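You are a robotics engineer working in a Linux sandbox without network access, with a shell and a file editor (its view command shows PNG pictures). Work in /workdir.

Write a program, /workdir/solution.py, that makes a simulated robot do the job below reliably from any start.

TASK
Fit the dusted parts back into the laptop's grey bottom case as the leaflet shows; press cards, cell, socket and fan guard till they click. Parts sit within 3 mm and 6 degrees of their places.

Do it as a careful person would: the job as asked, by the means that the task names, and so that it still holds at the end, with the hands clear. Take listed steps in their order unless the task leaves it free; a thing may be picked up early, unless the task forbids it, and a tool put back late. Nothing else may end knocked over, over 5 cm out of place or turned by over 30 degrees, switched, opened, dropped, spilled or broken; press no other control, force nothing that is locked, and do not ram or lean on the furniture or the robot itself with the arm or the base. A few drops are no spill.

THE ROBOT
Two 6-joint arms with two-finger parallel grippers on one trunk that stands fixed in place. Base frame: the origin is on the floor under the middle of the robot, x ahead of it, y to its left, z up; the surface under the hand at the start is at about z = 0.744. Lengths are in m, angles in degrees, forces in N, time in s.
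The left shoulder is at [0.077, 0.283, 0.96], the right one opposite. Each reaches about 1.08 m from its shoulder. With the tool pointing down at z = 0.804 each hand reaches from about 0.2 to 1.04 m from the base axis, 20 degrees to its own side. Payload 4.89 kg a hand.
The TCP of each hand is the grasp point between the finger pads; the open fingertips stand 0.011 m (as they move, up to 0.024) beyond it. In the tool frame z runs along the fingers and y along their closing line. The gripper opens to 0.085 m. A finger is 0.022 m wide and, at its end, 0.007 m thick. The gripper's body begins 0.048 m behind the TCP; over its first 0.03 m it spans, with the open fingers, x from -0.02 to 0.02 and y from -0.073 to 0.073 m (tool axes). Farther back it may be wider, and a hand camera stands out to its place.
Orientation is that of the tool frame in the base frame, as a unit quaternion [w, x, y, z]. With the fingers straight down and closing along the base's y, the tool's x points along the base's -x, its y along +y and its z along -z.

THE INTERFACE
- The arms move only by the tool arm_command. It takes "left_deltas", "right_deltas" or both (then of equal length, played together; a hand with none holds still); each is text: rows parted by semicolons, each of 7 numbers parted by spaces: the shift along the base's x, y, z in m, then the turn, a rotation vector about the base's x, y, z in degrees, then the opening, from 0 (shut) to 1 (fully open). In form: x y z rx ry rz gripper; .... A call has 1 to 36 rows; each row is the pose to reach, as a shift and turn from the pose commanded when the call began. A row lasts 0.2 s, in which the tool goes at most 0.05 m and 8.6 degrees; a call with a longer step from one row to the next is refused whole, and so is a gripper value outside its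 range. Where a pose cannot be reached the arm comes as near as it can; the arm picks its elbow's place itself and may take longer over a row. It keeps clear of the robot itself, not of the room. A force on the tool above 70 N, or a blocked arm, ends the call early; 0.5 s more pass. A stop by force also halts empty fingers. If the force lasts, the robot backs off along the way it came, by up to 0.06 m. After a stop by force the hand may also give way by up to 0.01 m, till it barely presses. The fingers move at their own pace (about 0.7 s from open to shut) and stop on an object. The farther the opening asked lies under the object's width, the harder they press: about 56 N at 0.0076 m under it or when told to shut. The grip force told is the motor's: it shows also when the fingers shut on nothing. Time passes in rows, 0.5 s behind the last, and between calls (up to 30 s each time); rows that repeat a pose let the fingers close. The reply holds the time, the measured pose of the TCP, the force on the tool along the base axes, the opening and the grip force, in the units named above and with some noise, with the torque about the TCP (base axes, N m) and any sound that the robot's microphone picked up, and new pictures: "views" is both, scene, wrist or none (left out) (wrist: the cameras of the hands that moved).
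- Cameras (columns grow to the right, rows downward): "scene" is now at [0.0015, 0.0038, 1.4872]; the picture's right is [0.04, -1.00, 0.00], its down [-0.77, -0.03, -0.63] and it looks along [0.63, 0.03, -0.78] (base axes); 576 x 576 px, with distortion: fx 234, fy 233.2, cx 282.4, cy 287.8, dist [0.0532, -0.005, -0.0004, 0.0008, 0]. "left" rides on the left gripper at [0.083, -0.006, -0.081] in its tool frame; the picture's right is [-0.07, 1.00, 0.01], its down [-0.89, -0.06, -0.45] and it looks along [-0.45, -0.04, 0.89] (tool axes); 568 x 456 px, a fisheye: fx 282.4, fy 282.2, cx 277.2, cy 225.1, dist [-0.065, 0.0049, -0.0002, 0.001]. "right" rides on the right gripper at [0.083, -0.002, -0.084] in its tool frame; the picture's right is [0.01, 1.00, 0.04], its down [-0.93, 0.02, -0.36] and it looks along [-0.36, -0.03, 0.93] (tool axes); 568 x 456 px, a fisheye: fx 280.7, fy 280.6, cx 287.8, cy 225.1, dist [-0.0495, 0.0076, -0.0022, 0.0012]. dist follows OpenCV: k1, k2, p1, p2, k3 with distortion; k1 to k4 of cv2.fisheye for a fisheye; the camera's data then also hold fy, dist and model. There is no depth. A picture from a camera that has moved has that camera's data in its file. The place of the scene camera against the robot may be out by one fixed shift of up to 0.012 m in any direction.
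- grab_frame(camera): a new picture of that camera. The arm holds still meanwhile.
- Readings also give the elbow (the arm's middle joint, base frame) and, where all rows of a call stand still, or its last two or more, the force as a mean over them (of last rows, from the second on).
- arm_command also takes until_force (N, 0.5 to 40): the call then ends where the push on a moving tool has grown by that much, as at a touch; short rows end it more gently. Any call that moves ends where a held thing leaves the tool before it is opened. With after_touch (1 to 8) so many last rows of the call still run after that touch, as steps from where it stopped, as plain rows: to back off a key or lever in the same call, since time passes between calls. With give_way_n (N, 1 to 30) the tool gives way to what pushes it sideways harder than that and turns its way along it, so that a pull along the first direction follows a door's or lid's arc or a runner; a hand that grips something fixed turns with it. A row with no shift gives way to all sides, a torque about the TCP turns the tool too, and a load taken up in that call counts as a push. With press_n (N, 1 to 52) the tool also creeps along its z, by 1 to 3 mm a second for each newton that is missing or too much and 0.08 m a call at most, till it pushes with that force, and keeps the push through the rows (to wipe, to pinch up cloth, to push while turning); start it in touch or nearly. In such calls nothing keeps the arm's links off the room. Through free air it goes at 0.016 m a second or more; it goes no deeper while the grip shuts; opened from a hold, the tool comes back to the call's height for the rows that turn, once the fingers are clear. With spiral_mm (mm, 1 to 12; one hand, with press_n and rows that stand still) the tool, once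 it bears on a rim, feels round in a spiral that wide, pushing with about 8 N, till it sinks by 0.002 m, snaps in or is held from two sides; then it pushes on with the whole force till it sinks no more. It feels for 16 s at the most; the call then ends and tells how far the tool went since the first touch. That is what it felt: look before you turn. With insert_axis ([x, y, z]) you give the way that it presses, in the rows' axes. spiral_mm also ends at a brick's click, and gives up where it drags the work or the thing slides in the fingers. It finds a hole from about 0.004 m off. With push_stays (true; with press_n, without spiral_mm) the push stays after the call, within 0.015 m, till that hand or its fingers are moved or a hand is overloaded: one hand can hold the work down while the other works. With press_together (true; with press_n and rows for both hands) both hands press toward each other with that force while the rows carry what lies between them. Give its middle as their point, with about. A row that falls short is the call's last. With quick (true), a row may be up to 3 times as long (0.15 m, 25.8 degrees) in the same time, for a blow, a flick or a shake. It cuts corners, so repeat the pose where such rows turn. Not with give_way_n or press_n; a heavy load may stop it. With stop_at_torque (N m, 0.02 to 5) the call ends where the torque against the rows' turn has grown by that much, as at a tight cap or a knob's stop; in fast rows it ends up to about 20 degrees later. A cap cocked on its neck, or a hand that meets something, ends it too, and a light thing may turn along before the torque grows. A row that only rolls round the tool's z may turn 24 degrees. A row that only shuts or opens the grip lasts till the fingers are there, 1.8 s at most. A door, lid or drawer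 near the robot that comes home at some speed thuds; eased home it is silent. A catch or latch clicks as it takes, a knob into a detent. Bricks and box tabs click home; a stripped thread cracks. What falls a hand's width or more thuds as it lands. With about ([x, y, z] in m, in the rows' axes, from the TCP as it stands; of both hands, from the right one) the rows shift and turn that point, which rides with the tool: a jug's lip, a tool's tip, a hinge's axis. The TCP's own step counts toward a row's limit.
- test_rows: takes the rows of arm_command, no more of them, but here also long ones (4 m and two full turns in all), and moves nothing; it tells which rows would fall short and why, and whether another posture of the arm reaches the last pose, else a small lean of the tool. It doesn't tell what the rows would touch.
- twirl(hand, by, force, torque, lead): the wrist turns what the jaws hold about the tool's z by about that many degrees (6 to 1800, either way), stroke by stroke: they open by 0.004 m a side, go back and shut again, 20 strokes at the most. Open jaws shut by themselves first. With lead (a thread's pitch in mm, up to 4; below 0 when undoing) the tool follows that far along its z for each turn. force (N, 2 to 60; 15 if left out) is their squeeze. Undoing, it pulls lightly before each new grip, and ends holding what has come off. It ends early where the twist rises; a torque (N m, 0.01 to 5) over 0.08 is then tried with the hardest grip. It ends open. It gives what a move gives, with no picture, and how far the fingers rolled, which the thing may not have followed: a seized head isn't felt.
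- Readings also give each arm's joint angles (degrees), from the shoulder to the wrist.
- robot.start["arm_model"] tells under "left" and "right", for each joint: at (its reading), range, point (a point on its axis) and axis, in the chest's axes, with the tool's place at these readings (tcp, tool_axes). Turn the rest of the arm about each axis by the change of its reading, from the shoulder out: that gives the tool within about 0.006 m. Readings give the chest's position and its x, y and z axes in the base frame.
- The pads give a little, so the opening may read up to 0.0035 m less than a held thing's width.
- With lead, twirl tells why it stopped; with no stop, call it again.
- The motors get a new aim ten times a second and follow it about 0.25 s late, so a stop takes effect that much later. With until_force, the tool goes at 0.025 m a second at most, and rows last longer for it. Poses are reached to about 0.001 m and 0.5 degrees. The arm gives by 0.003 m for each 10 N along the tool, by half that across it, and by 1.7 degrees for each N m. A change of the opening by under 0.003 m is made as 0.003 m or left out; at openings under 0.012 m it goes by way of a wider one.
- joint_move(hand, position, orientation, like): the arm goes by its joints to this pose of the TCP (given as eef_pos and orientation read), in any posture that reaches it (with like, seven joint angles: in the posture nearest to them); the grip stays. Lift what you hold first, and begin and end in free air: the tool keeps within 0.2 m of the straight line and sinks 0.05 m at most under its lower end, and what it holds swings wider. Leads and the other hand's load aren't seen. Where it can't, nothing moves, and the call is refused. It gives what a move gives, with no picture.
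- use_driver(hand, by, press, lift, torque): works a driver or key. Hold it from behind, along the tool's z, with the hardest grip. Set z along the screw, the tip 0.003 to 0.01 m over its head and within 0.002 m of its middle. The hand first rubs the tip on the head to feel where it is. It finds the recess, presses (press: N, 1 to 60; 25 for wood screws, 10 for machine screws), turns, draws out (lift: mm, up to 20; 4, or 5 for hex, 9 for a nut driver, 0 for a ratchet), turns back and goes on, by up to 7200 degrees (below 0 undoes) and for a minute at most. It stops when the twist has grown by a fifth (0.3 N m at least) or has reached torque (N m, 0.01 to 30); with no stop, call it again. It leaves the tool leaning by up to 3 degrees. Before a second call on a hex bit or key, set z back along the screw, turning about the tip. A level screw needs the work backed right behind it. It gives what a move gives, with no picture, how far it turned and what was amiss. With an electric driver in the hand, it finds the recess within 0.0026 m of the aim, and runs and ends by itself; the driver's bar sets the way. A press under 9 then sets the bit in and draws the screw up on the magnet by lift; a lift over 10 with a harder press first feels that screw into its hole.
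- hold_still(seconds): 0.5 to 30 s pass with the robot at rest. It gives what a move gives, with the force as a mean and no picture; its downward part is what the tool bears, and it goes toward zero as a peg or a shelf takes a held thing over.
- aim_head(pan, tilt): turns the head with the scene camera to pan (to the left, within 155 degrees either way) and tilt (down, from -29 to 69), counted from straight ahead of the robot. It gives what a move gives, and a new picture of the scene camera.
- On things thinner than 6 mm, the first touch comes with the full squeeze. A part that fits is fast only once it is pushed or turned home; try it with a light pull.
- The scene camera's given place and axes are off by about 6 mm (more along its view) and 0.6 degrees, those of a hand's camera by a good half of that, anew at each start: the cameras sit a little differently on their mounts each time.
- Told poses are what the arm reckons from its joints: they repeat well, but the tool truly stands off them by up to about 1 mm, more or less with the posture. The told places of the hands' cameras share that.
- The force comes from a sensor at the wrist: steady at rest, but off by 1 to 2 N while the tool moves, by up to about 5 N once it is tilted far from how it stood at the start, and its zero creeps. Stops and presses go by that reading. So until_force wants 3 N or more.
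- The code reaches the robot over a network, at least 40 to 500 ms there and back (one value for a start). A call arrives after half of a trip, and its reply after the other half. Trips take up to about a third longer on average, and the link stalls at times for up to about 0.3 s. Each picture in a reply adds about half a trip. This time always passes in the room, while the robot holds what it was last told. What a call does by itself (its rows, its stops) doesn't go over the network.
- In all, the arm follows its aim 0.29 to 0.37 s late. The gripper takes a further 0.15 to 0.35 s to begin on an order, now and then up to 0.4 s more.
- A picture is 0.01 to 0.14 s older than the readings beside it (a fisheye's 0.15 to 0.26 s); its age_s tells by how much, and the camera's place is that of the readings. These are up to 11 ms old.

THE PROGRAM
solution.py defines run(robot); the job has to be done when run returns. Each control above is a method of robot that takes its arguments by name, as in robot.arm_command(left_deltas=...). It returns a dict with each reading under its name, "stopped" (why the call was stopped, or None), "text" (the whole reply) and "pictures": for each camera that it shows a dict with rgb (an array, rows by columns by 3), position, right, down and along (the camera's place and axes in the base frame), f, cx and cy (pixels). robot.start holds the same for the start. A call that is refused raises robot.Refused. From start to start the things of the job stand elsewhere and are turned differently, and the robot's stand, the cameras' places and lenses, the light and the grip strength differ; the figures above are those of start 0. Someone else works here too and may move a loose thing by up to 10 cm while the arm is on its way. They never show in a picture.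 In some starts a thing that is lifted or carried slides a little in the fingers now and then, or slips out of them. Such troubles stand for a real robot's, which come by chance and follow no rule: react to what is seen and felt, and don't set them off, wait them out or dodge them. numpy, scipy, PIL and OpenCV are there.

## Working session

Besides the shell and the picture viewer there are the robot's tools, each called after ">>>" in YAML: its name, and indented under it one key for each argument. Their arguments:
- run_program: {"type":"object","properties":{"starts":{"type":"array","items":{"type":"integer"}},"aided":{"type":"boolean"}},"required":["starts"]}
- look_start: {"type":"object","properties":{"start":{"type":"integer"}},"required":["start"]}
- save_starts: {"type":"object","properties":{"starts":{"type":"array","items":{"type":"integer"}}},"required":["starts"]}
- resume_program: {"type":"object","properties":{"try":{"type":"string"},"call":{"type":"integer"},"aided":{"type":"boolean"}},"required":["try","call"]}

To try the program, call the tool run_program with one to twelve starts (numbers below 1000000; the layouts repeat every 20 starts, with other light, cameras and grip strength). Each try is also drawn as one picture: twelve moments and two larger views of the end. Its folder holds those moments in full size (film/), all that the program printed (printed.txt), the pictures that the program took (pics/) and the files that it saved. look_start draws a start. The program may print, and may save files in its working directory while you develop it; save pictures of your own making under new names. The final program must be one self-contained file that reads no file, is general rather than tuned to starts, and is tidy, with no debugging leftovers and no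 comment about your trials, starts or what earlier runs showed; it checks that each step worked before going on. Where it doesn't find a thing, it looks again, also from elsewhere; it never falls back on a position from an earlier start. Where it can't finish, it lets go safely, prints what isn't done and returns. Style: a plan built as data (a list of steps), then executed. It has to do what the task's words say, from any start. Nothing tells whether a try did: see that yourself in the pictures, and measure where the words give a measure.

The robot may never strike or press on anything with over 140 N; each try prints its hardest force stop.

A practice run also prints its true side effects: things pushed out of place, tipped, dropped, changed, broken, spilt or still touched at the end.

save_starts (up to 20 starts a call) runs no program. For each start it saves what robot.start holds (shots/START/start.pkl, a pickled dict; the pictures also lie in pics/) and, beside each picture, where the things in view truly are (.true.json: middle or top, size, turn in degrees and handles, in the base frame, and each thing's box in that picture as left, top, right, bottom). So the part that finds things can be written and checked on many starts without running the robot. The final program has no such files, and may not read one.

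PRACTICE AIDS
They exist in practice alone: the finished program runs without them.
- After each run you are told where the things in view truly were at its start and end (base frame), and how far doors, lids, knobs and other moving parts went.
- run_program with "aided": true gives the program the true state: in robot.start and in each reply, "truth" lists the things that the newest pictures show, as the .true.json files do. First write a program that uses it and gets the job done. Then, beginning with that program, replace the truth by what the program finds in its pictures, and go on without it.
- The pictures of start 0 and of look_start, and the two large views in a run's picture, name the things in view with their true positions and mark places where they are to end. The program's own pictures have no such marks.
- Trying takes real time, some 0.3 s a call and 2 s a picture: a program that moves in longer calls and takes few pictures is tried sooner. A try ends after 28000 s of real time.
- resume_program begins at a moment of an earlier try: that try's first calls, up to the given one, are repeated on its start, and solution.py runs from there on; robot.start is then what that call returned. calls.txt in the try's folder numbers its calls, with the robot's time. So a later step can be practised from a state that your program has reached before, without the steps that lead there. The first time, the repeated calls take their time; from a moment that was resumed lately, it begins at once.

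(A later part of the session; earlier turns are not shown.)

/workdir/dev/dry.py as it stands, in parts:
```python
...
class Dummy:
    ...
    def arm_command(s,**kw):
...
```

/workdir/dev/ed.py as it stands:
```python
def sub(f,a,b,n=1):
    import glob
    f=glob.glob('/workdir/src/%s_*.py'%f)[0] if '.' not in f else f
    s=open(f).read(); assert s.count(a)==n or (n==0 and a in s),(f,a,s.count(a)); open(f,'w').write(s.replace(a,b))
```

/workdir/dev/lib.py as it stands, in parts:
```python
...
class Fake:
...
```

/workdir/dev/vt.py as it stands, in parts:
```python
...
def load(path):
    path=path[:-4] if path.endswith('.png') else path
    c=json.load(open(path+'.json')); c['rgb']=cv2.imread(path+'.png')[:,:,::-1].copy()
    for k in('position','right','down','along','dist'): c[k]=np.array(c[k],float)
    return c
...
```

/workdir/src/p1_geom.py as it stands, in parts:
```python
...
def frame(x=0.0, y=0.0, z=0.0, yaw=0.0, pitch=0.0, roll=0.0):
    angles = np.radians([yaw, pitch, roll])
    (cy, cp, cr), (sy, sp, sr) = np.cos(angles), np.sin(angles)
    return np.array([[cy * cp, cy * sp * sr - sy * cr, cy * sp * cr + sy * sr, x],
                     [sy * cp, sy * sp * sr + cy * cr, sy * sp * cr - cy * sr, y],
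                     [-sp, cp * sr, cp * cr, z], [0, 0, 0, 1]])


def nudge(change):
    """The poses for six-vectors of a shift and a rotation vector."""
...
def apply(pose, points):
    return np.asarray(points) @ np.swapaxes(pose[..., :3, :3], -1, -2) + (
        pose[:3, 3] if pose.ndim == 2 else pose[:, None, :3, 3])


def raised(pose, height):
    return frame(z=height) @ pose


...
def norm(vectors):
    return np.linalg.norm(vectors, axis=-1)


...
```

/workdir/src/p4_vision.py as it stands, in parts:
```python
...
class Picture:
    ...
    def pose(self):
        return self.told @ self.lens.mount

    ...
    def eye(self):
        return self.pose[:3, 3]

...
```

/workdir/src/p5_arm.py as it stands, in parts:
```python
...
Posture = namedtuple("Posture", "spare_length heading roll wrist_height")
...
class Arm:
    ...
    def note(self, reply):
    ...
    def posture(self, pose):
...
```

```bash
cd /workdir/dev; cat mk.sh rec.py drop.py x.py lg.py ed.py t17.py res.sh mv.sh; cat ../runs/037_start63/printed.txt | tail -30
```

```text
#!/bin/bash
# mk.sh extra.py -> solution.py
cd /workdir/src; cat p[1-9]*.py > ../solution.py; cd ../dev; for f in "$@"; do cat $f >> ../solution.py; done

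import pickle, time, sys
np.set_printoptions(precision=2, suppress=True, linewidth=200)
_picture = Arm.picture
_count = [0]
def _rec_picture(self):
    p = _picture(self)
    p.n = _count[0]; _count[0] += 1
    with open('pics.pkl', 'ab') as f:
        pickle.dump(dict(png=cv2.imencode('.png', p.rgb)[1], told=p.told, focal=p.focal, middle=p.middle, dist=p.dist, side=self.side, tool=self.pose, width=self.width,
                         mount=self.lens.mount, gain=self.lens.gain), f)
    return p
Arm.picture = _rec_picture
def LOG(*a):
    with open('log.txt', 'a') as f: print(*a, file=f)
def _f(v): return ' '.join('%.2f'%x for x in np.ravel(v))
_move = Arm.move
_calls=[0]
def _rec_move(self, *targets, **kw):
    want = targets[-1] if targets else self.pose
    r = _move(self, *targets, **kw)
    extra = {k: v for k, v in self.reply.items() if not k.startswith(('left', 'right', 'chest', 'head', 'stopped')) and k not in ('text', 'pictures', 'truth', 'time_s', 'stopped')}
    if len(targets) < 2 or r:
        e = Rotation.from_matrix(self.pose[:3,:3] @ want[:3,:3].T).as_rotvec(degrees=True)
        LOG('   mv t%.0f' % self.reply['time_s'], self.side[0], {k: (round(v,1) if isinstance(v,float) else v) for k, v in kw.items() if k not in ('rest', 'stride')}, 'z %.1f' % self.pose[2,3], 'err', _f((self.pose - want)[:3, 3]), '|', _f(e), 'F', np.round(self.force,1), 'w %.1f' % self.width,
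            'g %.0f' % self.reply[self.side + '_finger_force'], ('STOP' if 'as was asked' in r else r) if r else '', extra or '')
    if kw.get('press_n') or kw.get('spiral_mm') or r:
        with open('texts.txt', 'a') as f: print(kw, [l for l in self.reply['text'].split('\n') if not l.startswith(('left_', 'right_', 'chest', 'head'))], file=f)
    return r
Arm.move = _rec_move
_fit = fit
_depth = [0]
def fit(shape, pose, pictures, doubt, *a, **kw):
    r = _fit(shape, pose, pictures, doubt, *a, **kw)
    who = sys._getframe(1).f_code.co_name
    if not _depth[0] and not who.startswith('<'):
        LOG('  fit', who, shape.name, 'pics', [p.n for p in pictures], 'moved', _f(offset(pose, r[0])), 'score %.2f n %d' % r[1:3])
        with open('fits.pkl', 'ab') as f: pickle.dump((who, shape.name, [(p.n, inv(p.pose) @ r[0]) for p in pictures], r[1]), f)
    return r
_measure = measure
def measure(shape, rough, pictures, *a, **kw):
    _depth[0] += 1
    r = _measure(shape, rough, pictures, *a, **kw)
    _depth[0] -= 1
    LOG('  measure', shape.name, 'pics', [p.n for p in pictures], 'at', np.round(r[0][:3,3],1), 'yaw %.1f tilt %.1f' % (yaw_of(r[0]), tilt_of(r[0])), 'e %.2f c %.2f' % (r[1], colour_match(shape, r[0], pictures)))
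    with open('fits.pkl', 'ab') as f: pickle.dump(('measure', shape.name, [(p.n, inv(p.pose) @ r[0]) for p in pictures], r[1]), f)
    return r
def _wrap(name, show):
    inner = getattr(Job, name)
    def outer(self, *a, **kw):
        try: r = inner(self, *a, **kw)
        except Trouble as t:
            LOG(' TROUBLE', name, t); raise
        s = show(self, a, r)
        if s: LOG(' ' + name.upper(), s)
        return r
    setattr(Job, name, outer)
def _hold(j, r):
    at = (inv(frame(*r.grip.at, r.grip.across - 90)) @ r.carrying)[0, 3] - (inv(frame(*r.grip.at, r.grip.across - 90)) @ r.grip.tool(r.lean))[0, 3]
    return '%s w%d lean %d slide %.0f' % (r.arm.side[0], r.grip.width, r.lean, at) + (' stand%.1f' % r.stand) * int(r.stand > 0.5) + ' camlow' * int(apply(r.goal @ r.carrying, r.arm.camera)[2] - j.case[2, 3] < 90) + ' RELAY' * int(norm((apply(j.case, STOPOVER) - r.goal[:3, 3])[:2]) < 5)
_wrap('choose', lambda j, a, r: _hold(j, r))
_wrap('find_case', lambda j, a, r: 'floor %.2f mount %s' % (j.arm.floor, _f(offset(np.eye(4), j.arm.lens.mount))))
_wrap('find', lambda j, a, r: r and '%s at %s tilt %.0f' % (r.part.name, np.round((inv(j.case) @ r.pose)[:3, 3]), tilt_of(r.pose)))
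_wrap('attempt', lambda j, a, r: None)
class _Counter:
    def __init__(s, robot): s.robot, s.start, s.n = robot, robot.start, 0
    def __getattr__(s, k):
        f = getattr(s.robot, k)
        if k == 'Refused': return f
        def g(**kw):
            s.n += 1
            return f(**kw)
        return g
def _pic_state(p): return dict(rgb=p.rgb, told=p.told, focal=p.focal, middle=p.middle, dist=p.dist, fisheye=p.fisheye, hand=p.hand, n=p.n)
def save_state(job, name):
    pickle.dump(dict(case=job.case, done=[PLAN.index(s) for s in job.done], arm=job.arms.index(job.arm),
                     arms=[{k: v for k, v in a.__dict__.items() if k not in ('robot', 'lens', 'reply')} for a in job.arms], lens=[a.lens.__dict__ for a in job.arms],
                     views={job.arms.index(a): [_pic_state(p) for p in v] for a, v in job.views.items()}), open('state_%s.pkl' % name, 'wb'))
    LOG(' STATE', name, 'call', job.robot.n)
def load_state(robot, path):
    d = pickle.load(open(path, 'rb')); job = Job.__new__(Job); job.robot = robot; job.arms = []
    for a, l in zip(d['arms'], d['lens']):
        A = Arm.__new__(Arm); A.__dict__.update(a); A.robot = robot; A.lens = Lens(); A.lens.__dict__.update(l); A.reply = robot.start; job.arms.append(A)
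    job.case, job.arm = d['case'], job.arms[d['arm']]
    shapes = {s.name: s for s in globals().values() if isinstance(s, Shape)}
    job.done = [PLAN[k] for k in d.get('done',[])]; job.views = {}; job.snags = []; job.last_seen = None; job.board_lifted = False
    for k, v in d['views'].items():
        job.views[job.arms[k]] = []
        for r in v:
            p = Picture.__new__(Picture); p.__dict__.update(r); p.lens = job.arms[k].lens; p.riders = [(gripper_shape(85), np.eye(4))]; job.views[job.arms[k]].append(p)
    return job
_carry_out = Job.carry_out
def _carry_out_saving(self, step):
    try: _carry_out(self, step); ok = True
    except Trouble: ok = False
    LOG(' FIT_PART %s %s t=%.0f' % (step.part.name, ok, self.arm.reply['time_s']))
    if isinstance(self.robot, _Counter): save_state(self, str(PLAN.index(step)))
    if not ok: raise Trouble('failed')
Job.carry_out = _carry_out_saving
_prepare = Job.prepare
def _prepare_saving(self):
    _prepare(self)
    if isinstance(self.robot, _Counter): save_state(self, 'p')
Job.prepare = _prepare_saving
_run = run
def run(robot): _run(_Counter(robot))
# lets go of each part once in mid-carry; carries on after failures
_travel=Job.travel;_dropped=set();_rng=[None]
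DROP=globals().get('DROP',range(16))
def _drop_travel(self,target,hull,**kw):
    k=_cur[0]
    if self.arm.holding and kw.get('stride')==30 and k not in _dropped and k in DROP:
        _dropped.add(k);arm=self.arm
        route=arm.path(self.aloft(arm.pose,hull),self.aloft(target,hull),27);n=_rng[0].integers(1,len(route)+1)
        arm.move(self.aloft(arm.pose,hull),*route[:n],stride=30)
        arm.move(frame(*unit((route[-1]-route[0])[:3,3])*30)@arm.pose,stride=10,opening=arm.width+8)
        raise Trouble('DROPPED')
    return _travel(self,target,hull,**kw)
Job.travel=_drop_travel;_cur=[None]
def run(robot):
    _rng[0]=np.random.default_rng(int(robot.start['pictures']['left']['rgb'].sum()))
    job=Job(_Counter(robot));job.prepare();bad=0
    import builtins
    globals()['print']=lambda *a,**k: builtins.print(*a,**k) if k else None
    for k,step in enumerate(PLAN):
        _cur[0]=k
        try: job.carry_out(step)
        except Trouble:
            builtins.print('FAILED',step.part.name);bad+=1
            if k==0 or bad>2: break
    if not bad:
        for step in job.review(): builtins.print('review',step.part.name);job.carry_out(step)
    job.arm.park()
def run(robot):
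    job=load_state(_Counter(robot),'/workdir/runs/034_start63/state_13.pkl');arm=job.arm=job.arms[1];arm.note(robot.start);got=[]
    class R:
        Refused=robot.Refused
        def arm_command(s,**k): got.append(k['right_deltas'].split(';'));raise Trouble('x')
    arm.robot=R();job.last_seen=frame(761,-177,764)
    try: job.find(PLAN[14])
    except Trouble: pass
    arm.robot=robot;home=arm.pose;t=robot.start['time_s']
    def tell(n,r):
        nonlocal t
        print(n,str(r['stopped'])[:20],r['right_joint angles'],'%.1f'%(r['time_s']-t));t=r['time_s'];arm.note(r);return r['stopped']
    for n in (1,2,3,5,8,12,16):
        if tell(n,robot.arm_command(right_deltas=';'.join(got[0][:n]))): return
        arm.move(home)
        if tell('back',arm.reply): return
import sys,re,glob,numpy as np
# lg.py RUN [part ...|bad] : one compact line per part
for d in sorted(glob.glob('/workdir/runs/%s*'%sys.argv[1])):
  txt=open(d+'/log.txt').read()
  print('==',d.split('/')[-1],len(re.findall('FIT_PART .* True',txt)),'fitted',(re.findall(r'mv t(\d+)',txt) or ['?'])[-1],'s')
  for b in txt.split(' STATE'):
    m=re.search(r'FIT_PART (.*) (True|False)',b);name=m.group(1) if m else 'x'
    if len(sys.argv)>2 and not any(a in name or (a=='bad' and (b.count('TROUBLE attempt')>b.count('DROPPED') or 'False' in b or 'RELAY' in b or 'force on the' in b or b.count('measure')>25 and 0)) for a in sys.argv[2:]): continue
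    o=[];best=None;state='find_case'
    for l in b.split('\n')[1:]:
        if l.startswith('  measure'):
            e,c=map(float,re.search(r' e (\S+) c (\S+)',l).groups());n=re.search(r'\[(\d+),',l).group(1)
            if best and best[0]==n: best[1].append(e*c**.5);o.pop()
            else: best=(n,[e*c**.5])
            o.append('see#%s '%n+'/'.join('%d'%(100*v) for v in sorted(best[1])[::-1][:2]))
            continue
        best=None
        if l.startswith('  fit'):
            w=l.split()[1];v=np.array(re.search(r'moved (.*) score',l).group(1).split(),float);sc=float(re.search(r'score (\S+)',l).group(1));n=re.search(r'\[(\d+)',l).group(1)
            big=abs(v[:3]).max()>.9 or abs(v[3:]).max()>2.5
            if w=='check' or big or sc<.45: o.append('%s#%s'%(w[:4],n)+'(%.1f %.1f %.1f%s)'%(*v[:3],' r%.0f,%.0f,%.0f'%tuple(v[3:]) if abs(v[3:]).max()>2 else '')+('s%d'%(sc*100) if sc<.6 else ''))
            state=w
        elif 'CHOOSE' in l: o.append(re.sub(r' (lean|slide|cant) -?0\b| flip \d+','',l[8:]))
        elif l.startswith(' FIND ') and ('bad' in sys.argv or 'TROUBLE' in b): o.append('@'+re.sub(r' +',' ',l[6:]).replace(name+' at ','').replace(' tilt 0','').replace('.',''))
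        elif ' mv ' in l:
            e=np.array(re.search(r'err (.*) \|',l).group(1).split(),float);F=np.array(re.search(r'F \[(.*?)\]',l).group(1).split(),float)
            if "'until_force': 4" in l:
                if state=='seat': o.append('v%.1f'%(e[2]-3))
                elif 'STOP' in l and state=='pick': o.append('b%.1f'%e[2])
            elif "'until_force': 3" in l and state=='find_case': o.append('touch%.1f'%(e[2]-4))
            elif 'until_force' in l and 'STOP' in l: o.append('GUARD%.1f'%e[2])
            if 'heard' in l: o.append(re.search(r"heard': '(.*?)'",l).group(1)+'@%.0f/%.0f'%(F[2],np.hypot(*F[:2])))
            if 'stopped' in l: o.append('!'+l[l.index('):')+2:][:28])
        elif 'TROUBLE attempt' in l or 'TROUBLE find' in l: o.append('**'+l[9:58].replace('attempt ','')+'**')
        elif 'FIND_CASE' in l: o.append(l[11:23])
        elif 'FIT_PART' in l: o.append(l.split()[-1]+(' FAILED' if 'False' in l else ''))
    if o: print(name[:7],':',re.sub(r'(see#\S+ \S+ )((?:see#\S+ \S+ ){2,})(see#)',lambda m:m[1]+'..%d more.. '%m[2].count('#')+m[3],' '.join(o)).replace('stopped in row','').replace('! the held thing left the too ','').replace("something is in the fingers' way",'blocked'))
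def sub(f,a,b,n=1):
    import glob
    f=glob.glob('/workdir/src/%s_*.py'%f)[0] if '.' not in f else f
    s=open(f).read(); assert s.count(a)==n or (n==0 and a in s),(f,a,s.count(a)); open(f,'w').write(s.replace(a,b))
from lib import *
exec('def _hold'+open('rec.py').read().split('def _hold')[1].split('_wrap(')[0])
Ground.add_foam=lambda s,x:None
for s in map(int,sys.argv[1:]):
    job=Job(Fake(s));job.case,things=layout(s);job.done=PLAN[:1]
    for part,roll in ((MEMORY,108),(CELL,108),(WIRELESS,108),(SOCKET,90),(SPEAKER,90)):
        p=copy.copy(part);p.roll=roll;p.folds=max(p.folds,2) if roll>90 else 1;t0=time.time()
        try:
            h=job.choose(Sighting(p,job.case@frame(*STOPOVER),None),None);T=raised(h.goal@h.carrying,h.stand)
            print(s,part.name,_hold(job,h),(inv(job.case)@T)[:3,2],'wrist %.0f'%(h.arm.posture(T).wrist_height-job.case[2,3]),'%.1fs'%(time.time()-t0))
        except Trouble: print(s,part.name,'NONE')
#!/bin/bash
# res.sh RUN STATE FROM TO : builds a solution that resumes; prints the call number
d=$(ls -d /workdir/runs/$1*); n=$(grep "STATE $2 " $d/log.txt | awk '{print $4}'); echo $(basename $d) call $n
cat > x.py <<F
def run(robot):
    job=load_state(_Counter(robot),'$d/state_$2.pkl');job.robot.n=$n
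    for step in PLAN[$3:$4]: job.carry_out(step)
F
./mk.sh rec.py x.py
#!/bin/bash
# mv.sh RUN FROMPATTERN : terse move log
cat /workdir/runs/$1*/log.txt | sed -n "/$2/,\$p" | sed -e "s/{'stops so far.*//" -e 's/ | .* F / F/' -e 's/   mv t[0-9]* [lr] //' -e "s/{}//" -e "s/'//g" -e 's/until_force/uf/' -e 's/opening/o/' -e 's/  */ /g' | cut -c1-120
1 stopped in row 1 (ri [21.0, 70.2, 0.0, 54.0, 147.4, 172.3, -74.8] 2.0
```

```bash
cd /workdir; tail -5 runs/037_start63/calls.txt | cut -c1-400; tail -3 runs/036_start63/printed.txt | cut -c1-300; cat runs/035_start63/printed.txt | cut -c1-300 | tail; python - <<'E'
import pickle,glob
d=pickle.load(open(glob.glob('shots/*/start.pkl')[0],'rb'))
m=d['arm_model']['right']
for k in m: print(k, m[k])
E
cd dev; cat lib.py
```

```text
832 1690.8 s arm_command
833 1693.3 s arm_command
834 1695.4 s arm_command
835 1697.2 s arm_command
836 1699.2 s arm_command
170/84/-66 173/86/-60 175/88/-54 177/89/-48 178/91/-42 179/92/-36 180/93/-30 180/94/-24 180/96/-17 180/97/-11 179/99/-5 178/100/0 178/100/0 178/100/0 178/100/0 178/100/0 
 every row is in reach
stopped in row 1 (right hand): the force on the tool passed its limit at 579 N (the readings are from after the stop); the commanded pose is now the measured one [21.5, 62.0, 0.0, 66.7, 159.6, 165.7, -73.6] [0.4069, -0.2752, 1.16] 1699.8
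[27.4, 58.5, 0.0, 75.7, 129.2, 156.2, -84.5] [170.91  27.38  84.55 908.89] [ 0.39 -0.83 -0.4 ]
170/84/-66 173/86/-60 174/88/-54 176/89/-48 176/91/-42 177/92/-36 177/93/-30 176/95/-24 176/96/-17 175/97/-11 173/99/-5 172/100/0 172/100/0 172/100/0 172/100/0 172/100/0 
 {'stopped': None, 'text': 'every row is in reach', 'every row is in reach': '', 'truth': [{'name': 'dusted mainboard', 'centre': [0.873, -0.22, 0.761], 'size': [0.19, 0.11, 0.015], 'yaw': -94.0, 'tilt': 0, 'foot_top_z': [0.753, 0.768]}, {'name': 'laptop processor', 'centre': [0.899, -0.166, 0.759],
at [-10.84, -9.13, 0.0, 107.37, 98.23, 89.98, -10.84]
range [[-170.0, 170.0], [-95.0, 112.0], [0.0, 0.0], [2.0, 164.0], [-66.0, 273.0], [-170.0, 170.0], [-175.0, 175.0]]
point [[0.06, -0.42, 0.0], [0.086, -0.2845, 0.0], [0.086, -0.2845, 0.0], [-0.0049, -0.4004, 0.4196], [0.3761, -0.4734, 0.3634], [0.4, -0.3487, 0.3634], [0.4982, -0.3674, 0.2634]]
axis [[0.0, 0.0, 1.0], [0.188, 0.9822, 0.0], [0.0, 0.0, 0.0], [0.188, 0.9822, 0.0], [-0.188, -0.9822, 0.0], [-0.9822, 0.188, 0.0002], [-0.0002, 0.0003, -1.0]]
slides [False, False, False, False, False, False, False]
tcp [0.4982, -0.3674, 0.1214]
tool_axes [[-1.0, -0.0001, 0.0002], [-0.0001, 1.0, 0.0003], [-0.0002, 0.0003, -1.0]]
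import re,glob,pickle,json,os,time,sys
for _f in sorted(glob.glob('/workdir/src/p*.py')): exec(compile(open(_f).read(),_f,'exec'))
from vt import save,grid,gam
np.set_printoptions(precision=2,suppress=True,linewidth=200)
def cal4():
    out=[];L={s:Lens() for s in('left','right')}
    for k,p in enumerate(pickle.load(open('/workdir/dev/cal4.pkl','rb'))):
        T=np.eye(4);T[:3,:3]=p['R'];T[:3,3]=p['p']*1000
        q=Picture(p,L[p['side']],[(gripper_shape(85),T)]);q.side=p['side'];q.k=k;q.tool=T;out.append(q)
    return out
def overlay(pic,shape,pose,n=420,pad=1.15,centre=None,rad=None,draw=True):
    c=apply(pose,[0,0,shape.height/2] if centre is None else centre);d=unit(c-pic.eye);u=unit(np.cross(pic.pose[:3,1],d));v=np.cross(d,u);r=(rad or shape.radius)*pad
    t=np.linspace(-r,r,n);X=c+t[None,:,None]*u+t[:,None,None]*v
    uv=np.float32(pic.project(X));im=gam(cv2.remap(pic.rgb,uv[...,0],uv[...,1],cv2.INTER_CUBIC))
    among=np.flatnonzero(pic.shows(apply(pose,shape.edge_points)))
    if len(among) and draw:
        among,_,ch=shape.edges_seen(apply(inv(pose),pic.eye),among)
        def pr(P):
            q=apply(pose,P)-pic.eye;q=q/(q@d)[:,None]*norm(c-pic.eye)+pic.eye-c
            return np.int32((np.c_[q@u,q@v]+r)/(2*r)*(n-1)*16)
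        for a,b,s in zip(pr(shape.edge_points[among]-shape.edge_ways[among]*.3),pr(shape.edge_points[among]+shape.edge_ways[among]*.3),norm(ch)>55):
            cv2.line(im,tuple(a),tuple(b),(255,0,255) if s else (255,0,0),1,cv2.LINE_AA,4)
    return im
def near(P,pose,shape,d=170,n=99):
    c=apply(pose,[0,0,shape.height])
    return sorted([p for p in P if norm(p.eye-c)<d and p.shows(apply(pose,shape.edge_points)).mean()>(0.6 if shape.radius<50 else 0.15)],key=lambda p:norm(p.eye-c))[:n]
def dims(shape,pose,pics,reach=3,maxd=180,only=None):
    "per solid: outward shift of each side, z of top and bottom"
    rows=[]
    for p in pics:
        pl,st,an,am=edge_candidates(p,shape,pose,reach,())
        k=norm(apply(pose,shape.edge_points[am])-p.eye)<maxd
        rows.append((pl[k],st[k],an[k],am[k]))
    pl,st,an,am=[np.concatenate(c) for c in zip(*rows)]
    for n,s in enumerate(shape.solids):
        k=shape.edge_solid[am]==n
        if k.sum()<5 or (only and n not in only): continue
        w=shape.edge_ways[am[k]];o=np.c_[w[:,1],-w[:,0]];A=an[k];top=abs(shape.edge_points[am[k],2]-s.top)<1e-6
        out=(A[:,:2]*o).sum(1);isx=abs(o[:,0])>.7
        J=np.c_[A[:,0],A[:,1],out*isx/2,out*~isx/2,A[:,2]*~top,A[:,2]*top];x=np.zeros(6)
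        for sp in np.geomspace(reach/2,.5,12):
            b=st[k]*np.exp(-.5*((pl[k]-(J@x)[:,None])/sp)**2);b0=b.max(1);b/=b.sum(1,keepdims=True)+.4
            x=np.linalg.solve((J.T*b.sum(1))@J+np.eye(6)*.3,J.T@(b*pl[k]).sum(1))
        c=s.outline.mean(0);sz=np.ptp(s.outline,axis=0) if len(s.outline)<5 else np.full(2,2*norm((s.outline[0]+s.outline[1])/2-c))
        print('  %2d %-6s %s c %7.2f %7.2f  size %6.2f %6.2f  z %5.2f %5.2f | d'%(n,s.colour,'box ' if len(s.outline)<5 else 'disc',*(np.r_[c,sz,s.bottom,s.top]+x)),x,'n',k.sum(),'ag %.2f/%.2f'%(b0[top].mean(),b0[~top].mean() if (~top).any() else 0))
S4=dict(MAINBOARD=(855,288,766,135),PROCESSOR=(607,157,762,91),PIPE=(711,331,754,-88),FAN=(674,400,754,-163),BATTERY=(886,-295,754,88),DISK=(773,-268,758,96),SPEAKER=(668,-192,754,91),PORTS=(781,-358,762,100),GUARD=(625,292,761,-81),MEMORY=(611,77,762,101),WIRELESS=(620,-102,762,-107),FLASH=(619,-165,762,90),CELL=(610,215,762,0),SOCKET=(634,-248,754,134),CASE=(788.1,21.9,759,-88.3))
def load_run(name,own=False):
    d=glob.glob('/workdir/runs/%s*'%name)[0];out=[];L={}
    with open(d+'/pics.pkl','rb') as f:
        while True:
            try: r=pickle.load(f)
            except Exception: break
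            p=Picture.__new__(Picture);p.__dict__.update(r);p.rgb=cv2.imdecode(r['png'],1);p.png=None;p.fisheye=True;p.n=len(out)
            p.lens=L.setdefault(p.side,Lens());p.lens.mount=r['mount'];p.lens.gain=r['gain'];p.hand=p.tool;p.riders=[(gripper_shape(p.width),np.eye(4))];out.append(p)
    return out
def mosaic(Q,pose,z,x0,x1,y0,y1,res=0.2,sig=35,gain=200):
    from mv import ticks
    xs=np.arange(x0,x1-1e-6,res)+res/2;ys=(np.arange(y0,y1-1e-6,res)+res/2)[::-1]
    X=apply(pose,np.dstack(np.broadcast_arrays(xs,ys[:,None],z)).reshape(-1,3)).reshape(len(ys),len(xs),3)
    acc=0;W=0
    for p in Q:
        c=X[5::10,5::10];m=cv2.resize(np.float32(p.shows(c.reshape(-1,3)).reshape(c.shape[:2])),X.shape[1::-1])>.99
        if not m.any(): continue
        w=m*np.exp(-(norm(X[...,:2]-p.eye[:2])/sig)**2)+1e-30
        im=np.log(np.float32(sample(p.rgb,p.project(X)))+10);im-=cv2.resize(cv2.GaussianBlur(cv2.resize(im.mean(2),None,fx=.1,fy=.1),(0,0),1/res),X.shape[1::-1])[...,None]
        acc=acc+im*w[...,None];W=W+w
    return ticks(np.clip(128+gain*acc/W[...,None],0,255).astype(np.uint8),res,((x0+x1)/2,(y0+y1)/2),step=10 if res>.15 else 5)
TN={'dusted mainboard':'MAINBOARD','laptop processor':'PROCESSOR','copper heat pipe':'PIPE','laptop fan':'FAN','laptop battery':'BATTERY','laptop disk':'DISK','laptop speaker':'SPEAKER','port board':'PORTS','steel fan guard':'GUARD','laptop memory card':'MEMORY','wireless card':'WIRELESS','flash card':'FLASH','clock cell':'CELL','charging socket':'SOCKET'}
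class Fake:
    def __init__(s,k): s.start=pickle.load(open(f'/workdir/shots/{k}/start.pkl','rb'))
    def grab_frame(s,camera): return s.start
def layout(s):
    seen={}
    for c in ['scene','left','right']:
        for t in json.load(open(f'/workdir/shots/{s}/pics/000_{c}.true.json'))['things']: seen[t['name'],tuple(t['centre'])]=t
    T=list(seen.values());by={t['name']:t for t in T}
    rel={'laptop processor':(-0.137,-0.131),'flash card':(0.185,-0.127),'wireless card':(0.122,-0.132)}
    A=np.array([complex(*v) for v in rel.values()]);B=np.array([complex(*by[k]['centre'][:2]) for k in rel])
    r=np.sum((B-B.mean())*np.conj(A-A.mean()));r/=abs(r);c=B.mean()+r*(complex(0.004,0.042)-A.mean())
    return frame(c.real*1000,c.imag*1000,by['flash card']['foot_top_z'][0]*1000-3.5,np.degrees(np.angle(r))),[(globals()[TN[t['name']]],frame(*np.array(t['centre'])*1000,t['yaw'])@frame(z=-t['size'][2]*500),t['tilt']) for t in T if t['name'] in TN]
def load_fits(name):
    F=[]
    with open(glob.glob('/workdir/runs/%s*'%name)[0]+'/fits.pkl','rb') as f:
        while True:
            try:F.append(pickle.load(f))
            except Exception:return F
SHAPES={f.name:f for s in list(globals().values()) if isinstance(s,Shape) for f in [s,*getattr(s,"fallen",())]}
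```

```bash
cd /workdir/dev; python - <<'E'
from ed import sub
sub('p5','Posture = namedtuple("Posture", "spare_length heading roll wrist_height")','MOST_BEND = 38          # bent farther out of the arm\'s plane, the hand comes near the forearm\nPosture = namedtuple("Posture", "spare_length heading bend roll wrist_height")')
sub('p5','''        roll = np.arctan2(*(back @ pose[:3, 1::-1]))
        return Posture(self.length - norm(wrist), np.degrees(heading), np.degrees(roll), self.base[2] + wrist[2])''','''        bend, roll = np.arcsin(across @ pose[:3, 2]), np.arctan2(*(back @ pose[:3, 1::-1]))
        return Posture(self.length - norm(wrist), *np.degrees([heading, bend, roll]), self.base[2] + wrist[2])''')
sub('p5','return spare < posture.spare_length < 550 and abs(posture.roll) < 171','return spare < posture.spare_length < 550 and abs(posture.bend) < MOST_BEND and abs(posture.roll) < 171')
E
python t17.py 0 3 7 10 12 18 19
```

```text
0 memory card NONE
0 cell NONE
0 wireless card NONE
0 socket NONE
0 speaker NONE
3 memory card NONE
3 cell NONE
3 wireless card NONE
3 socket NONE
3 speaker NONE
7 memory card NONE
7 cell NONE
7 wireless card NONE
7 socket NONE
7 speaker NONE
10 memory card NONE
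10 cell NONE
10 wireless card NONE
10 socket NONE
10 speaker NONE
12 memory card NONE
12 cell NONE
12 wireless card NONE
12 socket l w18 lean 32 slide -7 stand1.9 RELAY [ 0.42 -0.73 -0.53] wrist 230 2.7s
12 speaker l w56 lean 28 slide -7 RELAY [ 0.44 -0.76 -0.47] wrist 215 4.8s
18 memory card NONE
18 cell NONE
18 wireless card NONE
18 socket NONE
18 speaker NONE
19 memory card NONE
19 cell NONE
19 wireless card NONE
19 socket r w18 lean 36 slide 0 stand6.7 RELAY [-0.7   0.4  -0.59] wrist 99 4.6s
19 speaker r w56 lean 36 slide -4 stand3.1 RELAY [-0.7   0.4  -0.59] wrist 96 4.2s
```

```bash
cd /workdir/dev; cat > t32.py <<'E'
from lib import *
def fk(m,q):
    P=np.array(m['point'])*1000;A=np.array(m['axis']);T=np.eye(4);pts=[]
    for p,a,q0,q1 in zip(P,A,m['at'],q):
        pts.append(apply(T,p))
        T=T@frame(*p)@nudge([0,0,0,*(a*(q1-q0))])@frame(*-p)
    H=np.eye(4);H[:3,:3]=np.array(m['tool_axes']).T;H[:3,3]=np.array(m['tcp'])*1000
    return np.array(pts)+(0,0,960),raised(T@H,960)
def segd(p,a,b):
    t=np.clip((p-a)@(b-a)/norm(b-a)**2,0,1);return norm(p-a-t[...,None]*(b-a))
if __name__=='__main__':
  m=Fake(0).start['arm_model']['right']
  for q in ([27.4, 58.5, 0.0, 75.7, 129.2, 156.2, -84.5],[21.0, 70.2, 0.0, 54.0, 147.4, 172.3, -74.8],[21.5, 62.0, 0.0, 66.7, 159.6, 165.7, -73.6]):
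    pts,H=fk(m,q);print(pts[3:],H,sep='\n')
    for n,p in dict(cam=(83,0,-82),f1=(0,73,-48),f2=(0,-73,-48),tip1=(0,50,11),tip2=(0,-50,11),body=(0,0,-110)).items(): print(n,apply(H,p),'%.0f'%segd(apply(H,p),pts[3],pts[4]))
E
python t32.py; grep -h "CHOOSE.*RELAY" ../runs/03[34]*/log.txt ../runs/02[2-7]*/log.txt | sort | uniq -c | sort -k6 -n | head -70
```

```text
[[ 378.51 -247.03 1182.14]
 [ 628.01 -117.71  908.9 ]
 [ 569.62   -4.88  908.89]
 [ 697.05  -41.92  859.94]]
[[   0.17   -0.9     0.39  752.43]
 [  -0.36   -0.43   -0.83 -159.56]
 [   0.92   -0.     -0.4   802.85]
 [   0.      0.      0.      1.  ]]
cam [ 734.6  -121.85  911.81] 107
f1 [ 667.65 -150.87  822.09] 101
f2 [799.77 -88.73 822.2 ] 195
tip1 [ 711.48 -189.96  798.39] 156
tip2 [ 801.97 -147.39  798.47] 208
body [709.53 -68.43 847.07] 114
[[ 430.83 -270.16 1104.05]
 [ 733.51 -153.98  883.76]
 [ 688.05  -35.35  883.79]
 [ 814.32  -93.08  910.84]]
[[  -0.53   -0.74    0.4   871.76]
 [  -0.34   -0.25   -0.91 -221.76]
 [   0.78   -0.62   -0.12  893.37]
 [   0.      0.      0.      1.  ]]
cam [ 794.56 -175.85  967.83] 106
f1 [ 797.96 -196.4   854.08] 83
f2 [ 906.73 -160.13  944.47] 184
tip1 [ 838.96 -244.16  861.06] 141
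tip2 [ 913.46 -219.31  922.97] 195
body [ 827.26 -122.08  906.9 ] 102
[[ 406.59 -275.96 1159.61]
 [ 691.23 -163.85  914.56]
 [ 644.73  -45.62  914.61]
 [ 771.91  -99.72  944.73]]
[[  -0.58   -0.66    0.47  839.11]
 [  -0.48   -0.19   -0.86 -221.14]
 [   0.65   -0.73   -0.21  914.65]
 [   0.      0.      0.      1.  ]]
cam [ 751.93 -191.22  986.18] 97
f1 [ 768.17 -193.63  871.71] 93
f2 [ 864.62 -166.56  977.92] 185
tip1 [ 811.29 -239.81  875.94] 147
tip2 [ 877.35 -221.27  948.69] 198
body [ 787.05 -127.08  937.95] 105
      1  CHOOSE r w56 lean -44 slide 7 RELAY
      1  CHOOSE l w27 lean -24 slide 0 stand1.9 RELAY
      3  CHOOSE r w30 lean -24 slide 0 stand1.9 RELAY
      1  CHOOSE r w10 lean -20 slide 0 RELAY
      1  CHOOSE r w20 lean -20 slide 0 stand2.4 RELAY
      1  CHOOSE l w26 lean -16 slide 0 RELAY
      1  CHOOSE r w15 lean -16 slide 7 RELAY
      1  CHOOSE r w56 lean -16 slide 7 RELAY
      1  CHOOSE r w10 lean -12 slide 4 RELAY
      1  CHOOSE r w56 lean -12 slide 7 RELAY
      2  CHOOSE r w56 lean -8 slide 7 RELAY
      1  CHOOSE l w14 lean 0 slide 0 RELAY
      1  CHOOSE r w12 lean 0 slide 0 RELAY
      1  CHOOSE r w15 lean 0 slide -7 RELAY
      1  CHOOSE r w56 lean 0 slide 4 RELAY
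      2  CHOOSE r w10 lean 0 slide 0 RELAY
      2  CHOOSE r w20 lean 0 slide 0 stand1.3 RELAY
      4  CHOOSE l w20 lean 0 slide 0 stand1.3 RELAY
      1  CHOOSE r w10 lean 4 slide 0 RELAY
      1  CHOOSE l w56 lean 16 slide -7 stand1.3 RELAY
      5  CHOOSE r w56 lean 16 slide -7 RELAY
      2  CHOOSE r w56 lean 20 slide -7 RELAY
      3  CHOOSE r w56 lean 20 slide -7 stand1.7 RELAY
      1  CHOOSE l w30 lean 24 slide 0 stand1.9 RELAY
      1  CHOOSE r w30 lean 24 slide 0 stand1.9 RELAY
      2  CHOOSE r w14 lean 24 slide -7 stand1.5 RELAY
      3  CHOOSE r w18 lean 24 slide -7 stand1.5 RELAY
      4  CHOOSE r w18 lean 24 slide -7 RELAY
      1  CHOOSE r w56 lean 28 slide -7 stand2.6 RELAY
      2  CHOOSE r w56 lean 28 slide -7 RELAY
      1  CHOOSE r w68 lean 32 slide -8 stand8.6 RELAY
      2  CHOOSE r w22 lean 32 slide -10 stand2.6 RELAY
      1  CHOOSE l w30 lean 36 slide -7 stand5.7 RELAY
      1  CHOOSE r w22 lean 36 slide -11 RELAY
      2  CHOOSE r w56 lean 36 slide -7 RELAY
      2  CHOOSE r w68 lean 36 slide -8 stand1.3 RELAY
      3  CHOOSE l w20 lean 36 slide 0 stand11.9 RELAY
      3  CHOOSE l w35 lean 36 slide -4 RELAY
      1  CHOOSE l w30 lean 40 slide -7 RELAY
      1  CHOOSE r w30 lean 40 slide -7 RELAY
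      2  CHOOSE r w20 lean 40 slide 0 stand20.7 RELAY
      6  CHOOSE r w20 lean 40 slide 0 stand20.5 RELAY
      2  CHOOSE r w20 lean 44 slide 0 stand12.4 RELAY
      1  CHOOSE r w56 lean 52 slide -7 RELAY
      1  CHOOSE r w56 lean 60 slide -7 RELAY
```

```bash
cd /workdir/dev; cat > x.py <<'E'
def fk(m,q):
    P=np.array(m['point'])*1000;A=np.array(m['axis']);T=np.eye(4)
    for p,a,q0,q1 in zip(P,A,m['at'],q): T=T@frame(*p)@nudge([0,0,0,*(a*(q1-q0))])@frame(*-p)
    H=np.eye(4);H[:3,:3]=np.array(m['tool_axes']).T;H[:3,3]=np.array(m['tcp'])*1000
    return raised(T@H,960)
def run(robot):
    side='right' if abs(robot.start['right_eef_pos'][0]-0.613)<1e-3 else 'left'
    arm=Arm(robot,side);m=robot.start['arm_model'][side];s=-1 if side=='right' else 1
    def jm(q):
        H=fk(m,q);r=robot.joint_move(hand=side,position=list(H[:3,3]/1000),orientation=list(np.roll(Rotation.from_matrix(H[:3,:3]).as_quat(),1)),like=q);arm.note(r)
    def go(q):
        q0=np.array(arm.reply[side+'_joint angles']);q=np.array(q,float);n=int(norm(q-q0)/6)+1;rows=[]
        for qq in np.linspace(q0,q,n+1)[1:]:
            H=fk(m,qq);rows.append(np.r_[(H-arm.pose)[:3,3]/1000,Rotation.from_matrix(H[:3,:3]@arm.pose[:3,:3].T).as_rotvec(degrees=True),1])
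        arm.note(robot.arm_command(**{side+'_deltas':';'.join(' '.join('%.5f'%v for v in r) for r in rows)}))
        return abs(np.array(arm.reply[side+'_joint angles'])-q).max()<8 and not arm.reply['stopped']
    print(side)
    for w1 in (50,90,130,170):
        out=[]
        for w3 in (-150,-120,-90,-60,0,60,90,120,150):
            lim=[]
            for d in (1,-1):
                q=lambda b:[s*20,10,0,55,w1,90+d*b,w3]
                try:
                    jm(q(0));b=0
                    for b in (35,42,48,54,60,66,72,77):
                        if not go(q(b)):
                            with open('log.txt','a') as f: print(q(b),arm.reply[side+'_joint angles'],arm.reply['stopped'],arm.reply['text'].split('\n')[0],file=f)
                            break
                    else: b='-'
                except robot.Refused as e: b='R%s'%b
                lim.append(str(b))
            out.append('%d:%s'%(w3,'/'.join(lim)))
        print(w1,' '.join(out))
E
./mk.sh x.py
```

```text
(no output)
```

>>> run_program:
  starts: [0,1]
  aided: true

```text
start 0: the program ran to its end; ended at 803 s after 627 calls; force stops 0; side effects: none; picture: runs/038_start0/film.png
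truly, at the start (base frame, m): dusted mainboard middle [0.716, 0.294, 0.767], turned -172.0 degrees; laptop processor middle [0.631, 0.192, 0.76], turned 100.0 degrees; copper heat pipe middle [0.732, 0.393, 0.757], turned 87.0 degrees; laptop fan middle [0.648, 0.409, 0.755], turned 168.0 degrees; laptop battery middle [0.903, -0.225, 0.756], turned 92.0 degrees; laptop disk middle [0.818, -0.19, 0.763], turned 85.0 degrees; laptop speaker middle [0.724, -0.155, 0.755], turned -141.0 degrees; laptop speaker middle [0.663, -0.26, 0.755], turned -64.0 degrees; port board middle [0.815, -0.306, 0.762], turned -87.0 degrees; steel fan guard middle [0.644, 0.331, 0.759], turned 98.0 degrees; laptop memory card middle [0.641, 0.109, 0.759], turned 64.0 degrees; laptop memory card middle [0.645, 0.01, 0.759], turned 99.0 degrees; wireless card middle [0.644, -0.069, 0.759], turned 73.0 degrees; flash card middle [0.652, -0.127, 0.759], turned -93.0 degrees; charging socket middle [0.591, -0.009, 0.75], turned 18.0 degrees; blue work tray middle [0.771, 0.062, 0.753], turned -87.0 degrees
truly, at the end (base frame, m): dusted mainboard middle [0.716, 0.294, 0.767], turned -172.0 degrees; laptop processor middle [0.631, 0.192, 0.76], turned 100.0 degrees; copper heat pipe middle [0.732, 0.393, 0.757], turned 87.0 degrees; laptop fan middle [0.648, 0.409, 0.755], turned 168.0 degrees; laptop battery middle [0.903, -0.225, 0.756], turned 92.0 degrees; laptop disk middle [0.818, -0.19, 0.763], turned 85.0 degrees; laptop speaker middle [0.724, -0.155, 0.755], turned -141.0 degrees; laptop speaker middle [0.663, -0.26, 0.755], turned -64.0 degrees; port board middle [0.815, -0.306, 0.762], turned -87.0 degrees; steel fan guard middle [0.644, 0.331, 0.759], turned 98.0 degrees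; laptop memory card middle [0.641, 0.109, 0.759], turned 64.0 degrees; laptop memory card middle [0.645, 0.01, 0.759], turned 99.0 degrees; wireless card middle [0.644, -0.069, 0.759], turned 73.0 degrees; flash card middle [0.652, -0.127, 0.759], turned -93.0 degrees; charging socket middle [0.591, -0.009, 0.75], turned 18.0 degrees; blue work tray middle [0.771, 0.062, 0.753], turned -87.0 degrees
right
50 -150:77/- -120:72/- -90:77/- -60:-/- 0:-/- 60:72/- 90:77/- 120:-/- 150:-/-
90 -150:72/- -120:66/- -90:72/- -60:-/- 0:-/- 60:66/- 90:72/- 120:-/- 150:-/-
130 -150:72/- -120:66/- -90:72/- -60:-/- 0:-/- 60:66/- 90:72/- 120:-/- 150:-/-
170 -150:-/- -120:66/- -90:72/- -60:-/- 0:-/- 60:66/- 90:72/- 120:-/- 150:-/-

start 1: the program ran to its end; ended at 778 s after 627 calls; force stops 0; side effects: none; picture: runs/038_start1/film.png
truly, at the start (base frame, m): dusted mainboard middle [0.663, 0.25, 0.768], turned 126.0 degrees; laptop processor middle [0.582, 0.085, 0.757], turned -75.0 degrees; copper heat pipe middle [0.674, 0.262, 0.753], turned 90.0 degrees; laptop fan middle [0.602, 0.322, 0.752], turned -91.0 degrees; laptop battery middle [0.815, -0.349, 0.753], turned 85.0 degrees; laptop disk middle [0.731, -0.282, 0.761], turned -88.0 degrees; laptop speaker middle [0.596, -0.326, 0.753], turned -5.0 degrees; laptop speaker middle [0.57, -0.371, 0.753], turned -3.0 degrees; port board middle [0.717, -0.411, 0.76], turned -86.0 degrees; steel fan guard middle [0.598, 0.223, 0.757], turned -85.0 degrees; laptop memory card middle [0.583, 0.011, 0.757], turned 90.0 degrees; laptop memory card middle [0.574, -0.084, 0.757], turned 86.0 degrees; wireless card middle [0.576, -0.172, 0.757], turned -71.0 degrees; flash card middle [0.569, -0.231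, 0.757], turned -88.0 degrees; clock cell middle [0.581, 0.152, 0.757], turned 90.0 degrees; charging socket middle [0.753, -0.489, 0.747], turned -2.0 degrees
truly, at the end (base frame, m): dusted mainboard middle [0.663, 0.25, 0.768], turned 126.0 degrees; laptop processor middle [0.582, 0.085, 0.757], turned -75.0 degrees; copper heat pipe middle [0.674, 0.262, 0.753], turned 90.0 degrees; laptop fan middle [0.602, 0.322, 0.752], turned -91.0 degrees; laptop battery middle [0.815, -0.349, 0.753], turned 85.0 degrees; laptop disk middle [0.731, -0.282, 0.761], turned -88.0 degrees; laptop speaker middle [0.596, -0.326, 0.753], turned -5.0 degrees; laptop speaker middle [0.57, -0.371, 0.753], turned -3.0 degrees; port board middle [0.717, -0.411, 0.76], turned -86.0 degrees; steel fan guard middle [0.598, 0.223, 0.757], turned -85.0 degrees; laptop memory card middle [0.583, 0.011, 0.757], turned 90.0 degrees; laptop memory card middle [0.574, -0.084, 0.757], turned 86.0 degrees; wireless card middle [0.576, -0.172, 0.757], turned -71.0 degrees; flash card middle [0.569, -0.231, 0.757], turned -88.0 degrees; clock cell middle [0.581, 0.152, 0.757], turned 90.0 degrees; charging socket middle [0.753, -0.489, 0.747], turned -2.0 degrees
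left
50 -150:77/- -120:72/- -90:77/- -60:-/- 0:-/- 60:72/- 90:77/- 120:-/- 150:-/-
90 -150:72/- -120:66/- -90:72/- -60:-/- 0:-/- 60:66/- 90:72/- 120:-/- 150:-/-
130 -150:72/- -120:66/- -90:72/- -60:-/- 0:-/- 60:66/- 90:72/- 120:-/- 150:-/-
170 -150:-/- -120:66/- -90:72/- -60:-/- 0:-/- 60:66/- 90:72/- 120:-/- 150:-/-
```

```bash
cd /workdir/dev; python - <<'E'
from ed import sub
sub('p5',"MOST_BEND = 38          # bent farther out of the arm's plane, the hand comes near the forearm\n","BEND_RANGE = -70, 52    # how far the hand may bend sideways towards the forearm without the arm changing its posture\n")
sub('p5','''        bend, roll = np.arcsin(across @ pose[:3, 2]), np.arctan2(*(back @ pose[:3, 1::-1]))
''','''        bend = -np.sign(self.sidestep) * np.arcsin(np.clip(across @ pose[:3, 2], -1, 1))
        roll = np.arctan2(*(back @ pose[:3, 1::-1]))
''')
sub('p5','abs(posture.bend) < MOST_BEND','BEND_RANGE[0] < posture.bend < BEND_RANGE[1]')
E
sed -i "s/'wrist %.0f'%(h.arm.posture(T).wrist_height-job.case\[2,3\])/'wrist %.0f bend %.0f'%(h.arm.posture(T).wrist_height-job.case[2,3],h.arm.posture(T).bend)/" t17.py
for s in 0 3 7 10 12 18 19 5; do python t17.py $s > /tmp/t17_$s.txt & done; wait; cat /tmp/t17_*.txt; nproc
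python - <<'E'
from t32 import *
for side in ('left','right'):
    a=Arm(Fake(0),side);m=Fake(0).start['arm_model'][side]
    print(side,a.posture(fk(m,[10,50,0,70,130,150,-80])[1]))
E
```

```text
0 memory card r w68 lean 36 slide -8 stand11.5 RELAY [-0.82 -0.48 -0.31] wrist 182 bend -61 27.6s
0 cell l w20 lean 36 slide 0 stand16.1 RELAY [ 0.82 -0.48 -0.31] wrist 183 bend -57 60.0s
0 wireless card l w30 lean 36 slide -7 stand5.7 RELAY [ 0.82 -0.48 -0.31] wrist 183 bend -57 27.1s
0 socket l w18 lean 24 slide -7 RELAY [ 0.91 -0.   -0.41] wrist 122 bend -66 9.1s
0 speaker l w56 lean 24 slide -7 RELAY [ 0.79 -0.46 -0.41] wrist 189 bend -54 10.7s
10 memory card l w68 lean 36 slide -8 stand10.8 RELAY [ 0.82 -0.48 -0.31] wrist 178 bend -63 27.4s
10 cell l w20 lean 40 slide 0 stand8.3 RELAY [ 0.8  -0.46 -0.37] wrist 174 bend -61 52.3s
10 wireless card l w30 lean 40 slide -7 RELAY [ 0.8  -0.46 -0.37] wrist 176 bend -61 23.8s
10 socket r w18 lean 24 slide -7 RELAY [-0.79 -0.46 -0.41] wrist 194 bend -52 11.1s
10 speaker r w56 lean 24 slide -7 RELAY [-0.91  0.   -0.41] wrist 128 bend -66 9.5s
12 memory card r w68 lean 36 slide -8 stand11.5 RELAY [-0.82 -0.48 -0.31] wrist 184 bend -60 27.4s
12 cell l w20 lean 36 slide 0 stand16.1 RELAY [ 0.82 -0.48 -0.31] wrist 181 bend -58 59.8s
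12 wireless card l w30 lean 36 slide -7 stand5.7 RELAY [ 0.82 -0.48 -0.31] wrist 181 bend -58 27.8s
12 socket l w18 lean 24 slide -7 RELAY [ 0.91 -0.   -0.41] wrist 117 bend -66 6.8s
12 speaker l w56 lean 24 slide -7 RELAY [ 0.79 -0.46 -0.41] wrist 188 bend -55 8.0s
18 memory card r w68 lean 32 slide -8 stand18.8 RELAY [-0.84 -0.49 -0.24] wrist 185 bend -58 27.4s
18 cell l w20 lean 36 slide 0 stand16.1 RELAY [ 0.82 -0.48 -0.31] wrist 176 bend -62 59.4s
18 wireless card l w30 lean 36 slide -7 stand5.7 RELAY [ 0.82 -0.48 -0.31] wrist 176 bend -62 27.3s
18 socket r w18 lean 24 slide -7 RELAY [-0.79 -0.46 -0.41] wrist 193 bend -53 11.2s
18 speaker r w56 lean 24 slide -7 RELAY [-0.91  0.   -0.41] wrist 122 bend -66 8.4s
19 memory card r w68 lean 36 slide -8 stand11.5 RELAY [-0.82 -0.48 -0.31] wrist 183 bend -61 27.2s
19 cell r w20 lean 36 slide 0 stand21.8 RELAY [-0.82 -0.48 -0.31] wrist 184 bend -61 59.7s
19 wireless card r w30 lean 36 slide -7 stand11.4 RELAY [-0.82 -0.48 -0.31] wrist 184 bend -60 26.9s
19 socket r w18 lean 24 slide -7 RELAY [-0.79 -0.46 -0.41] wrist 186 bend -57 10.4s
19 speaker r w56 lean 24 slide -7 RELAY [-0.91  0.   -0.41] wrist 98 bend -66 8.6s
3 memory card r w68 lean 36 slide -8 stand11.5 RELAY [-0.82 -0.48 -0.31] wrist 193 bend -51 26.1s
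3 cell r w20 lean 36 slide 0 stand16.1 RELAY [-0.95  0.   -0.31] wrist 143 bend -70 45.7s
3 wireless card r w30 lean 40 slide -7 RELAY [-0.93  0.   -0.37] wrist 147 bend -66 22.1s
3 socket r w18 lean 24 slide -7 RELAY [-0.79 -0.46 -0.41] wrist 198 bend -48 10.6s
3 speaker r w56 lean 24 slide -7 RELAY [-0.91  0.   -0.41] wrist 148 bend -65 10.9s
5 memory card NONE
5 cell r w20 lean 40 slide 0 stand8.3 RELAY [-0.93  0.   -0.37] wrist 126 bend -68 47.0s
5 wireless card r w30 lean 40 slide -7 RELAY [-0.93  0.   -0.37] wrist 129 bend -68 21.2s
5 socket NONE
5 speaker NONE
7 memory card r w68 lean 36 slide -8 stand11.5 RELAY [-0.82 -0.48 -0.31] wrist 183 bend -61 25.9s
7 cell r w20 lean 40 slide 0 stand13.7 RELAY [-0.8  -0.46 -0.37] wrist 186 bend -58 58.2s
7 wireless card r w30 lean 40 slide -7 stand6.1 RELAY [-0.8  -0.46 -0.37] wrist 188 bend -58 26.8s
7 socket r w18 lean 16 slide -7 stand16.2 RELAY [-0.83 -0.48 -0.28] wrist 186 bend -61 19.4s
7 speaker r w56 lean 16 slide -4 stand19.3 RELAY [-0.83 -0.48 -0.28] wrist 183 bend -61 7.4s
2
left Posture(spare_length=np.float64(147.10408883361595), heading=np.float64(-10.017695403154336), bend=np.float64(60.004400588068165), roll=np.float64(-79.96526457006118), wrist_height=np.float64(1037.3336968074611))
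right Posture(spare_length=np.float64(147.13392906596812), heading=np.float64(10.011169908951768), bend=np.float64(60.002478325954904), roll=np.float64(79.99096430489068), wrist_height=np.float64(1037.4718736595382))
```

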